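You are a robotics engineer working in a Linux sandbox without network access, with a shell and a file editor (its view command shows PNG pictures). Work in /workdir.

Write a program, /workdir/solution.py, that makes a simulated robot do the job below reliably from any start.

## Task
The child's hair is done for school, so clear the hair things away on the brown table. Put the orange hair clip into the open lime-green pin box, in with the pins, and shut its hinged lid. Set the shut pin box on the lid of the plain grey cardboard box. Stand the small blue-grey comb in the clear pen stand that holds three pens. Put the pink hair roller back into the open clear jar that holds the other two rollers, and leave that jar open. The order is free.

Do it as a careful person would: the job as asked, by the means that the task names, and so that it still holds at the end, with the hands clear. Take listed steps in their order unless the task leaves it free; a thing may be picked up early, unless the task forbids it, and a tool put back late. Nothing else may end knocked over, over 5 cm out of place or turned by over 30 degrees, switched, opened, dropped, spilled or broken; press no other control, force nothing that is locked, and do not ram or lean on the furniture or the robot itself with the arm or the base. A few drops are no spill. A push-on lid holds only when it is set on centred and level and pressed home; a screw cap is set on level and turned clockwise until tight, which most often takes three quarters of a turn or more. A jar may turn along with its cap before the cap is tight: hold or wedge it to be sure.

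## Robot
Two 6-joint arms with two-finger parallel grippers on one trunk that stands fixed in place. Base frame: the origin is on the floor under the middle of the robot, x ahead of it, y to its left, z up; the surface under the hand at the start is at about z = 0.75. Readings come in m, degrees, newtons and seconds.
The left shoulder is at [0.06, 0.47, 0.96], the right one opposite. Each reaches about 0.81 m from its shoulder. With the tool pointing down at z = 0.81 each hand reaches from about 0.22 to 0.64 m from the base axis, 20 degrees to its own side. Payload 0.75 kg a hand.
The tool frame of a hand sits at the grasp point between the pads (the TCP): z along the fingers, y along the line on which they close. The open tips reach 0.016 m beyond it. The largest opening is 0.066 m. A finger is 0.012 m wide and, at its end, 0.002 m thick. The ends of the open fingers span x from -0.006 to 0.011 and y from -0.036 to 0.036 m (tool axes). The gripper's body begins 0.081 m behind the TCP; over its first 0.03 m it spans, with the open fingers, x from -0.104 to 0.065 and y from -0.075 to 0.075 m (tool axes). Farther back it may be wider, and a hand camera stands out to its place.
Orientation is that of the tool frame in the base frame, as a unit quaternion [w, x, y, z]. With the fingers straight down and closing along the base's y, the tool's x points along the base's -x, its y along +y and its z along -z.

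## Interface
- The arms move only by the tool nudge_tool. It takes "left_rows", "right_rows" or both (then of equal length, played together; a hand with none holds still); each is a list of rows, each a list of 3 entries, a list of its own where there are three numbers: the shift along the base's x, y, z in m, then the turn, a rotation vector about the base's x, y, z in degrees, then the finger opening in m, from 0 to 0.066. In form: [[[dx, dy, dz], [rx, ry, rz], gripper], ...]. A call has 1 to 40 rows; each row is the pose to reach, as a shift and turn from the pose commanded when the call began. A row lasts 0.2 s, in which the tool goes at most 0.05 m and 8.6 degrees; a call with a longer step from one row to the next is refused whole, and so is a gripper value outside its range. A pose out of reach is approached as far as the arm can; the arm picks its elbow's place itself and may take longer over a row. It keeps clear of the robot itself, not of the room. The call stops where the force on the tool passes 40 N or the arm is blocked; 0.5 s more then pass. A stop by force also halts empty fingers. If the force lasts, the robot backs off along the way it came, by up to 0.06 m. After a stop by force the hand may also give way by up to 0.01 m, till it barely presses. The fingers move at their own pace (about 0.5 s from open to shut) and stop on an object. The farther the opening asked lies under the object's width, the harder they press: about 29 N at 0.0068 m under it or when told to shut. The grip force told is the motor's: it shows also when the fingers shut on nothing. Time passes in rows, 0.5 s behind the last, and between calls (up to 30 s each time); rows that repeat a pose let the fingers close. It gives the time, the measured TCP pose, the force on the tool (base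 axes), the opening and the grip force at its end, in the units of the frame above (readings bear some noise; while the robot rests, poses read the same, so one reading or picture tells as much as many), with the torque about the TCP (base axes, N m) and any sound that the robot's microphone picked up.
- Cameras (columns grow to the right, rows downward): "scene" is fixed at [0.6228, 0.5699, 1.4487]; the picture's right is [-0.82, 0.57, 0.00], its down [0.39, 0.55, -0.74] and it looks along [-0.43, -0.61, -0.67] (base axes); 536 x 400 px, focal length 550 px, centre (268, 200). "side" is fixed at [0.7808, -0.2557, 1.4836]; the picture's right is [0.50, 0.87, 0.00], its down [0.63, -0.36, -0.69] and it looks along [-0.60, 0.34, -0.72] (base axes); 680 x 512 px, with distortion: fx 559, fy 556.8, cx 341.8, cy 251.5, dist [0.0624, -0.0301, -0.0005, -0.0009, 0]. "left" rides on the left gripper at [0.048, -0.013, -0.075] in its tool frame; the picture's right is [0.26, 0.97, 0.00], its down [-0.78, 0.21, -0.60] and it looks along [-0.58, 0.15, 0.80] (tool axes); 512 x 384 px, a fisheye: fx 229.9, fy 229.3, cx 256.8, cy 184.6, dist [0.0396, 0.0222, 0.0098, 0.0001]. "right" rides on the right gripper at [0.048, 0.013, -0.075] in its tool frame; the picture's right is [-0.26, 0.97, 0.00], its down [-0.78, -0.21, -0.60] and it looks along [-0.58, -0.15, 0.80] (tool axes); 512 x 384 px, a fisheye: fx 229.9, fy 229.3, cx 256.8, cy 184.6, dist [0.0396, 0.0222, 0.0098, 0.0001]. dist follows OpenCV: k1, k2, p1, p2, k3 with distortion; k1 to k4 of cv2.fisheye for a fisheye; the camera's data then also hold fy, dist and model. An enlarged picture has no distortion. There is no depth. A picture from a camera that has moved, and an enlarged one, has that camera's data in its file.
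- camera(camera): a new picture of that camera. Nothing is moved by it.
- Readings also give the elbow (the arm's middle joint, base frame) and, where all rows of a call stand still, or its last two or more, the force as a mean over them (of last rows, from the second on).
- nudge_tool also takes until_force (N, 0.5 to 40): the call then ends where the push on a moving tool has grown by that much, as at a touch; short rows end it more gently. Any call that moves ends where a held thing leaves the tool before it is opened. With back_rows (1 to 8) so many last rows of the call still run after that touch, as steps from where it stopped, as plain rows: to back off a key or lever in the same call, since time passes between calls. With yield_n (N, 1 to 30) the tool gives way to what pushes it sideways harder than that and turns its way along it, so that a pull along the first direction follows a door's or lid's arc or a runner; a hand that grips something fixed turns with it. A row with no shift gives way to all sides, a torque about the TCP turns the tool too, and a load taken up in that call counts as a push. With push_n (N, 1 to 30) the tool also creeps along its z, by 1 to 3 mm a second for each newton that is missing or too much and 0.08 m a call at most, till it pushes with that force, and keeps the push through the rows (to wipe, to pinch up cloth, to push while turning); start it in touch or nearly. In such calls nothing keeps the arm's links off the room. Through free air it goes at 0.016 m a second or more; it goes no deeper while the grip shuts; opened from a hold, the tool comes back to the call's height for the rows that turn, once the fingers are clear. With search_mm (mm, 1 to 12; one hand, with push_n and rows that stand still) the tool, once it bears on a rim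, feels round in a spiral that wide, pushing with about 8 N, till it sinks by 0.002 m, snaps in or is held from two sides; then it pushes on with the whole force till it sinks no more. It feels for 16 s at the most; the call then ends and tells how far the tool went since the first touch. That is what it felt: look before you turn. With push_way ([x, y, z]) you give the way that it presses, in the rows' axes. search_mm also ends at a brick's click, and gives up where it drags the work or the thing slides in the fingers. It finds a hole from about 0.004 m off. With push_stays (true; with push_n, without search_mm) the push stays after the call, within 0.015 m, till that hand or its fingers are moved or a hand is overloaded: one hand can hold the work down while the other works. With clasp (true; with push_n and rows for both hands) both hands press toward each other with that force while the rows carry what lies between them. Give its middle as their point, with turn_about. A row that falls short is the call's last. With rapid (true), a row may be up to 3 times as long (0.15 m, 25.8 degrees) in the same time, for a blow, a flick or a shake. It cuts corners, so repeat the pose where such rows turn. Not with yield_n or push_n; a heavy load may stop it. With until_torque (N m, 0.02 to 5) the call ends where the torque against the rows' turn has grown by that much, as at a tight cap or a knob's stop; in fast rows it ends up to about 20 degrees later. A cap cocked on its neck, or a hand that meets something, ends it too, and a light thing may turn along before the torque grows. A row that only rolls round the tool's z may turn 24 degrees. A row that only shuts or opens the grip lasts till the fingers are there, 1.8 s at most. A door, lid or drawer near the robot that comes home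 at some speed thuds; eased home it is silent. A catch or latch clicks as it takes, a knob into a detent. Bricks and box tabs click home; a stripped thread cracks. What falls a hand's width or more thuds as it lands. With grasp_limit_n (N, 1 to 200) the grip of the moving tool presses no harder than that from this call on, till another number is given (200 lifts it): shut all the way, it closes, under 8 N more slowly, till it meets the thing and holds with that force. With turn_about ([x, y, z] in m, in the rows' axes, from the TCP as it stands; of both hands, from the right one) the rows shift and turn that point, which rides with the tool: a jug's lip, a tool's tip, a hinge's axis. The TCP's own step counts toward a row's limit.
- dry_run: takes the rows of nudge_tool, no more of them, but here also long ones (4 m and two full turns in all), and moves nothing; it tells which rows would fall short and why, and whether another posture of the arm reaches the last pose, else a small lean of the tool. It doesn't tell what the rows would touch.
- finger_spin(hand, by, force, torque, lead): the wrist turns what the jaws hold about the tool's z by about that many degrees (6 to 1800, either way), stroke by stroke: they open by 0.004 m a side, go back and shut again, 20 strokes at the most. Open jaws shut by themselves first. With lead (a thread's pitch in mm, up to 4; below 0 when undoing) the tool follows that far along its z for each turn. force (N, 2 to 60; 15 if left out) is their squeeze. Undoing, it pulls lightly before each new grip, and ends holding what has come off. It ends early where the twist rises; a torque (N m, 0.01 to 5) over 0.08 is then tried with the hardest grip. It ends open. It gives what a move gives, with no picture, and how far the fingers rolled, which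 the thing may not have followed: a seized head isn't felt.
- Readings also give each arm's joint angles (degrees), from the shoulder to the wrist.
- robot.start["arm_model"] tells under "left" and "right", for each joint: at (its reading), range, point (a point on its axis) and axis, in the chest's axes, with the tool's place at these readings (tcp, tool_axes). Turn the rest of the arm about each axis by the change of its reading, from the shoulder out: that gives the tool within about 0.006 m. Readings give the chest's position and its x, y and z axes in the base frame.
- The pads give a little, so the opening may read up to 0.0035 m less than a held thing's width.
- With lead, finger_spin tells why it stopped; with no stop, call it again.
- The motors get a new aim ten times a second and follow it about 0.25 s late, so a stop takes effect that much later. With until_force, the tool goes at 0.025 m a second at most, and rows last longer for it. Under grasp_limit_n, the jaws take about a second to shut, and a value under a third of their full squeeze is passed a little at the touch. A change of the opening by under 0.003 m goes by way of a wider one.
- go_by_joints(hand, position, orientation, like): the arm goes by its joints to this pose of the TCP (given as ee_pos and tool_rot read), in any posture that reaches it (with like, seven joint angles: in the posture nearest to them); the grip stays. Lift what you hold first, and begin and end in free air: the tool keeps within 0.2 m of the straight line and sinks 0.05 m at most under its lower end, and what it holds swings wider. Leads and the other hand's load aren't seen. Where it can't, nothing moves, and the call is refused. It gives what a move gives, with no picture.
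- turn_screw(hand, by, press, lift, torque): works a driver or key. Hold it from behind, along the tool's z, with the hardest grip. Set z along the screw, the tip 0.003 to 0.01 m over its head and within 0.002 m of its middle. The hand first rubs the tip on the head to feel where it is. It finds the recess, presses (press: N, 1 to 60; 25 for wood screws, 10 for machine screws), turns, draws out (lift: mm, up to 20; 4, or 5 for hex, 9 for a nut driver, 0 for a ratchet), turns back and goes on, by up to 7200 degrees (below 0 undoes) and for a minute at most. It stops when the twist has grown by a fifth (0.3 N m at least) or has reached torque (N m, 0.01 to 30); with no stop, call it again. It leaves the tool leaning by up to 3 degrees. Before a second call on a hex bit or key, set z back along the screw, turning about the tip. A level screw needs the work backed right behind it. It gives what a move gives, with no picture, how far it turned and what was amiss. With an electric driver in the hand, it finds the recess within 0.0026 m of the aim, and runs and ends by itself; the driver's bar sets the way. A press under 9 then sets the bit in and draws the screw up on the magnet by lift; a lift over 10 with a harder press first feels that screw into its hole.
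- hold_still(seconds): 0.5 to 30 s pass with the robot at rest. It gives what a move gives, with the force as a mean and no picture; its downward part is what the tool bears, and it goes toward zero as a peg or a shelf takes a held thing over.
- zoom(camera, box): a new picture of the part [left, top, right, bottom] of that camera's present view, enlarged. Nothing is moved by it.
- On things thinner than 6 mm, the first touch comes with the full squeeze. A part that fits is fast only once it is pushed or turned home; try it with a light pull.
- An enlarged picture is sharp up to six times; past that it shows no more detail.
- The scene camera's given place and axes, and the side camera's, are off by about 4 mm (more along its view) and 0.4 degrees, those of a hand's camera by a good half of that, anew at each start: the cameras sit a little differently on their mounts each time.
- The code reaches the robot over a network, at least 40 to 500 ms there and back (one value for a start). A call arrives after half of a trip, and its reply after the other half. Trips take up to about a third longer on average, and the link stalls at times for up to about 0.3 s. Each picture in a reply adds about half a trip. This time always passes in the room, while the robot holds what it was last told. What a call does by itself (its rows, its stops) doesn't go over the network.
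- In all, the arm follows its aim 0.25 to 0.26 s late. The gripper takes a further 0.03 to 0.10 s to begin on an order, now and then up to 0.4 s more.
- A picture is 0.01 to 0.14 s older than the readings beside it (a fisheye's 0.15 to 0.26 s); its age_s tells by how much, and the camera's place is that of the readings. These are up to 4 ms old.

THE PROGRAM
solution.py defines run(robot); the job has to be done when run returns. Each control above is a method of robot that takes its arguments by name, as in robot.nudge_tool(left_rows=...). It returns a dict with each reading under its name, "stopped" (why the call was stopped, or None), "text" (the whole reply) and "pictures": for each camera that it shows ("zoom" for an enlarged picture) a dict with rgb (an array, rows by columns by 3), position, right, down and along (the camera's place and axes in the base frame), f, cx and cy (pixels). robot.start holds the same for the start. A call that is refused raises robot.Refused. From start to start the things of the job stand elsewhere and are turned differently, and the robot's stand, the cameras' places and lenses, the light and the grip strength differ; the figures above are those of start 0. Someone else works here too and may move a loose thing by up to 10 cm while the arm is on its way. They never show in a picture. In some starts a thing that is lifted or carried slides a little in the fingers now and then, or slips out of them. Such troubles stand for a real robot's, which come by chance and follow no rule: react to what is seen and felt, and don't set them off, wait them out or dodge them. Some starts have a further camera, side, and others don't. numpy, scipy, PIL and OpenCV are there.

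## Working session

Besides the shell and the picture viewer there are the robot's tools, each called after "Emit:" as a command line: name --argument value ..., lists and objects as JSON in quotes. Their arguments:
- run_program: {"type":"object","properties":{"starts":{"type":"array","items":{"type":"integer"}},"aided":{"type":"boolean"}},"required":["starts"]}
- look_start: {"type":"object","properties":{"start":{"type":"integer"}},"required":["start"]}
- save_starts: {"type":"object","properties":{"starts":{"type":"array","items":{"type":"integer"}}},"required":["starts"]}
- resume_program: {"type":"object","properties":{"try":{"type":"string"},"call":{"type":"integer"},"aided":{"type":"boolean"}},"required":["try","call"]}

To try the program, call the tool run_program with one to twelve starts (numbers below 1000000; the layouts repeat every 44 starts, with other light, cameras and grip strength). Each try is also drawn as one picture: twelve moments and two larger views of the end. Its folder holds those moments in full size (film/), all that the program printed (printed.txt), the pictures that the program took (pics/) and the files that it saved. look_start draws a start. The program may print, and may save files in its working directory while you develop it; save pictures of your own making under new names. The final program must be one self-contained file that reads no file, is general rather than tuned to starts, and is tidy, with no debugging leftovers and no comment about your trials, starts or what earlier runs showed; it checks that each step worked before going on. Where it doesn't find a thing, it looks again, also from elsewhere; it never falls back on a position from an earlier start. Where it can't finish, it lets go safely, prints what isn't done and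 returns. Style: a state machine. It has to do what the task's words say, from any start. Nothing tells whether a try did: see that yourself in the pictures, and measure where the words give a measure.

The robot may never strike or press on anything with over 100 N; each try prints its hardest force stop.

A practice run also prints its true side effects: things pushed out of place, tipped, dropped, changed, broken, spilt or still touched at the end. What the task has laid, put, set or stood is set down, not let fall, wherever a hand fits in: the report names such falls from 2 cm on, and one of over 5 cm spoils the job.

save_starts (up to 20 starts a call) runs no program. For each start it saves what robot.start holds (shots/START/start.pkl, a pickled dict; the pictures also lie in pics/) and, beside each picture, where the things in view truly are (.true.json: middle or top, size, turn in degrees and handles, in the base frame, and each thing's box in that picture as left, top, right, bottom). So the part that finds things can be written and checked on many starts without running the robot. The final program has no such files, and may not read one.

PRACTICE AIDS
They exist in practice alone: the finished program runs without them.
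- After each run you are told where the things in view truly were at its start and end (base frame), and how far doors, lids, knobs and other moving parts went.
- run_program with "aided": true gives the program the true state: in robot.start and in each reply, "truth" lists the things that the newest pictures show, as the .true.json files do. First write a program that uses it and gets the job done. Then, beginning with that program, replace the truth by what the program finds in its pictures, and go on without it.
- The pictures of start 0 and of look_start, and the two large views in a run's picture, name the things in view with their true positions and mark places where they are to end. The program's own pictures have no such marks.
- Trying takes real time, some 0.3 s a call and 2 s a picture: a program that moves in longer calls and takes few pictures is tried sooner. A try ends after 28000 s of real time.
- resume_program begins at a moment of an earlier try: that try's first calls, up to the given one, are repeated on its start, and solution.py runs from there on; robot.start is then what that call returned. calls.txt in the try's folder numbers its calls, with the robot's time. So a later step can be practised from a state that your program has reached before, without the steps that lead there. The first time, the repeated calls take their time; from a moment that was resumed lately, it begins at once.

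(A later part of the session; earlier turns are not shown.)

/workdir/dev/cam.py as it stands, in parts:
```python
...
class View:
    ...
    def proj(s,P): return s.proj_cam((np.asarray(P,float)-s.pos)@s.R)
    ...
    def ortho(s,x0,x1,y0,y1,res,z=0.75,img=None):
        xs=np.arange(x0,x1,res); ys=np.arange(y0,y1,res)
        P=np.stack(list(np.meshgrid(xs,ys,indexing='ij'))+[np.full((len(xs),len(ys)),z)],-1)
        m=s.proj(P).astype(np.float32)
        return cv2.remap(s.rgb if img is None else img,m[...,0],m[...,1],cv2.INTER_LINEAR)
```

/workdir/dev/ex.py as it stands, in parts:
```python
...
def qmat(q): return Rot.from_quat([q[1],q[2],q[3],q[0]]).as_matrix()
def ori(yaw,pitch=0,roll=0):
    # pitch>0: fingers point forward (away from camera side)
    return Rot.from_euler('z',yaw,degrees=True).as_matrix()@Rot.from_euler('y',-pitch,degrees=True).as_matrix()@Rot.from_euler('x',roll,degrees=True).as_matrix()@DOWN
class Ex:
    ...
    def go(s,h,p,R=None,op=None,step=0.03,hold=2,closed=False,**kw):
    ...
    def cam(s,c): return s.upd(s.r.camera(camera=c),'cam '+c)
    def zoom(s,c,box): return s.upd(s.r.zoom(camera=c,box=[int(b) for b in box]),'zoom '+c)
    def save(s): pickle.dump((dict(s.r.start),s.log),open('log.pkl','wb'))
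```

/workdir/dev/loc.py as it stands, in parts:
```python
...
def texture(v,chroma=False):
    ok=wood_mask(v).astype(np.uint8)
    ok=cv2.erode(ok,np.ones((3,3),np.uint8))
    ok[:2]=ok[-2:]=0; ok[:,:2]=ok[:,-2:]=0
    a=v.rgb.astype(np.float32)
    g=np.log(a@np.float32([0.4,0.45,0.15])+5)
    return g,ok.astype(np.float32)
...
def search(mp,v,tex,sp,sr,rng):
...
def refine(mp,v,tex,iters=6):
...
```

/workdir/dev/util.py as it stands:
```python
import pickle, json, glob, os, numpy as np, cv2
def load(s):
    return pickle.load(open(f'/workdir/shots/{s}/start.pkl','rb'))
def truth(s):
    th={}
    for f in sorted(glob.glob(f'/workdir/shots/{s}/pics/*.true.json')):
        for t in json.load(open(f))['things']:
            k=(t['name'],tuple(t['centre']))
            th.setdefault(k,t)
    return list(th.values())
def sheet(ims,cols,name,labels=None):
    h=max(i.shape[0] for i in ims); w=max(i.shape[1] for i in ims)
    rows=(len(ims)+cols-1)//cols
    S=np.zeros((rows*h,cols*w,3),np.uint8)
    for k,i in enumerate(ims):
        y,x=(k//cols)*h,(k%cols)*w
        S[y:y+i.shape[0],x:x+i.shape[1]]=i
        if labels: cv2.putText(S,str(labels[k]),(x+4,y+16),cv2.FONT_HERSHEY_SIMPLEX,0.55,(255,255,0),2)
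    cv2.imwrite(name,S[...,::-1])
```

```bash
cd /workdir; cat > solution.py <<'EOF'
import sys; sys.path.insert(0,'/workdir/dev')
from ex import *
from cam import *
def run(robot):
    e=Ex(robot)
    h='right'
    v=View(robot.start['pictures']['scene'])
    p=np.array([0.40,-0.15,0.92])
    e.go('left',[0.3,0.4,1.05],ori(0))
    for R,op in ((ori(0,-40),0.02),(ori(0,-40),0.066),(ori(0,-40)@Rot.from_euler('z',90,degrees=True).as_matrix(),0.0)):
        e.go(h,p,R,op=op,hold=4); e.cam(h)
        c=v.proj(p-R[:,2]*0.06)
        e.zoom('scene',[c[0]-107,c[1]-80,c[0]+107,c[1]+80])
    e.save()
    print('\n'*3000)
EOF
cd dev; python3 -c "
from util import *; from kin import *; from ex import *
np.set_printoptions(suppress=True,linewidth=200,precision=2)
st,log=pickle.load(open('../runs/007_start2/log.pkl','rb'))
K=Kin(st,'right')
T=[];D=[]
for n,(t,r,p,c) in enumerate(log[:92]):
    q=np.radians(np.array(r['right_joint angles'])[K.ix]); qc=K.ik(*c['right'],q)
    T.append(K.fk(q)[2].T@np.r_[r['right_wrist_force'],r['right_torque']]); D.append(q-qc)
T=np.array(T);D=np.array(D)
for i in range(6):
    a=np.polyfit(D[:,i],T[:,i],1); print(i,'kp,off',a,'resid Nm',np.std(T[:,i]-np.polyval(a,D[:,i])).round(3),'range',T[:,i].min().round(2),T[:,i].max().round(2))
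q=np.radians([0,30,70,0,70,0.])
for z in (0.765,0.81,0.86,0.92):
  for tilt in (0,10,20,30,40,50):
    out=[];q=np.radians([0,30,70,0,70,0.])
    for d in np.arange(0.5,0.82,0.005):
        P=np.array([0.06+d,-0.47,z]); q=K.ik(P,ori(0,tilt),q)
        if np.linalg.norm(K.fk(q)[0]-P)>1e-3 or q[1]>np.radians(68) or q[2]<np.radians(25): break
        out=(round(d,3),np.degrees(q).round())
    print(z,tilt,out)
"
```

```text
0 kp,off [110.44   0.58] resid Nm 0.302 range -0.96 0.9
1 kp,off [-1.65  0.33] resid Nm 1.813 range -3.03 3.08
2 kp,off [545.01 -11.46] resid Nm 1.738 range -6.09 6.27
3 kp,off [ 1.   -0.04] resid Nm 0.164 range -0.39 0.32
4 kp,off [-441.81   -3.36] resid Nm 1.608 range -3.9 3.56
5 kp,off [8.14 0.05] resid Nm 0.024 range -0.08 0.06
0.765 0 (np.float64(0.595), array([-0., 68., 33., -0., 80., -0.]))
0.765 10 (np.float64(0.625), array([-0., 66., 37., -0., 67., -0.]))
0.765 20 (np.float64(0.66), array([-0., 67., 36., -0., 57., -0.]))
0.765 30 (np.float64(0.685), array([-0., 66., 41., -0., 43., -0.]))
0.765 40 (np.float64(0.71), array([-0., 67., 43.,  0., 30., -0.]))
0.765 50 (np.float64(0.725), array([-0., 68., 47.,  0., 15., -0.]))
0.81 0 (np.float64(0.595), array([-0., 64., 30., -0., 85., -0.]))
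0.81 10 (np.float64(0.63), array([-0., 65., 30., -0., 75., -0.]))
0.81 20 (np.float64(0.665), array([-0., 66., 30., -0., 64., -0.]))
0.81 30 (np.float64(0.695), array([-0., 66., 32., -0., 52., -0.]))
0.81 40 (np.float64(0.72), array([-0., 66., 36., -0., 38., -0.]))
0.81 50 (np.float64(0.74), array([-0., 67., 39.,  0., 24., -0.]))
0.86 0 (np.float64(0.59), array([-0., 60., 29., -0., 91., -0.]))
0.86 10 (np.float64(0.625), array([-0., 61., 29., -0., 80., -0.]))
0.86 20 (np.float64(0.66), array([-0., 61., 29., -0., 69., -0.]))
0.86 30 (np.float64(0.695), array([-0., 64., 27., -0., 59., -0.]))
0.86 40 (np.float64(0.725), array([-0., 65., 28., -0., 47., -0.]))
0.86 50 (np.float64(0.75), array([-0., 67., 30.,  0., 33., -0.]))
0.92 0 (np.float64(0.575), array([-0., 54., 31., -0., 96., -0.]))
0.92 10 (np.float64(0.615), array([-0., 57., 25., -0., 88., -0.]))
0.92 20 (np.float64(0.65), array([-0., 57., 27., -0., 77., -0.]))
0.92 30 (np.float64(0.685), array([-0., 58., 27., -0., 65., -0.]))
0.92 40 (np.float64(0.715), array([-0., 59., 30., -0., 51., -0.]))
0.92 50 (np.float64(0.745), array([-0., 62., 29., -0., 40., -0.]))
```

Emit:
run_program --starts '[2]' --aided true

```text
start 2: the program ran to its end; ended at 13 s after 10 calls; force stops 0; side effects: none; picture: runs/008_start2/film.png
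truly, at the start (base frame, m): orange hair clip middle [0.469, -0.21, 0.751], turned 107.0 degrees; pin box middle [0.447, -0.046, 0.76], turned 98.0 degrees; pin box lid middle [0.407, -0.051, 0.799], turned to 101.1 degrees (shut 0.0, open 115.0); gift box lid middle [0.59, 0.09, 0.811], turned -90.0 degrees; fine comb middle [0.301, 0.25, 0.751], turned -90.0 degrees; pen stand middle [0.47, 0.28, 0.788], turned -90.0 degrees; hair roller middle [0.37, -0.007, 0.78], turned 98.0 degrees; roller jar middle [0.45, 0.15, 0.794], turned -90.0 degrees; pen middle [0.463, 0.253, 0.811], turned -91.0 degrees; hair roller middle [0.443, 0.163, 0.784], turned -145.0 degrees; pen middle [0.463, 0.286, 0.812], turned -87.0 degrees; hair roller middle [0.466, 0.15, 0.784], turned -145.0 degrees; pen middle [0.48, 0.292, 0.808], turned -89.0 degrees; hair pin middle [0.433, -0.048, 0.755], turned 103.0 degrees; hair pin middle [0.447, -0.046, 0.755], turned 98.0 degrees; hair pin middle [0.461, -0.044, 0.755], turned 93.0 degrees
truly, at the end (base frame, m): orange hair clip middle [0.469, -0.21, 0.751], turned 107.0 degrees; pin box middle [0.447, -0.046, 0.76], turned 98.0 degrees; pin box lid middle [0.407, -0.051, 0.799], turned to 101.1 degrees (shut 0.0, open 115.0); gift box lid middle [0.59, 0.09, 0.811], turned -90.0 degrees; fine comb middle [0.301, 0.25, 0.751], turned -90.0 degrees; pen stand middle [0.47, 0.28, 0.788], turned -90.0 degrees; hair roller middle [0.37, -0.007, 0.78], turned 98.0 degrees; roller jar middle [0.45, 0.15, 0.794], turned -90.0 degrees; orange hair clip jaw middle [0.468, -0.208, 0.758], turned to -0.0 degrees (shut 0.0, open 26.0); hair pin middle [0.433, -0.048, 0.755], turned 103.0 degrees; hair pin middle [0.447, -0.046, 0.755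], turned 98.0 degrees; hair pin middle [0.461, -0.044, 0.755], turned 93.0 degrees; hair piece middle [0.56, -0.275, 0.753], its own corners [[0.541, -0.135, 0.753], [0.521, -0.375, 0.753], [0.593, -0.415, 0.753], [0.579, -0.135, 0.753]], 100% lying open; hair band middle [0.625, -0.153, 0.752]; pen middle [0.463, 0.286, 0.812], turned -87.0 degrees; dressing comb middle [0.62, -0.028, 0.752], turned -20.0 degrees
truly, parts that move: pin box lid turns from 0 (shut) to 115 (open) degrees: 101.1 at the start, 101.1 to 101.1 on the way, 101.1 at the end; orange hair clip jaw turns from 0 (shut) to 26 (open) degrees: -0 at the start, -0 to -0 on the way, -0 at the end
```

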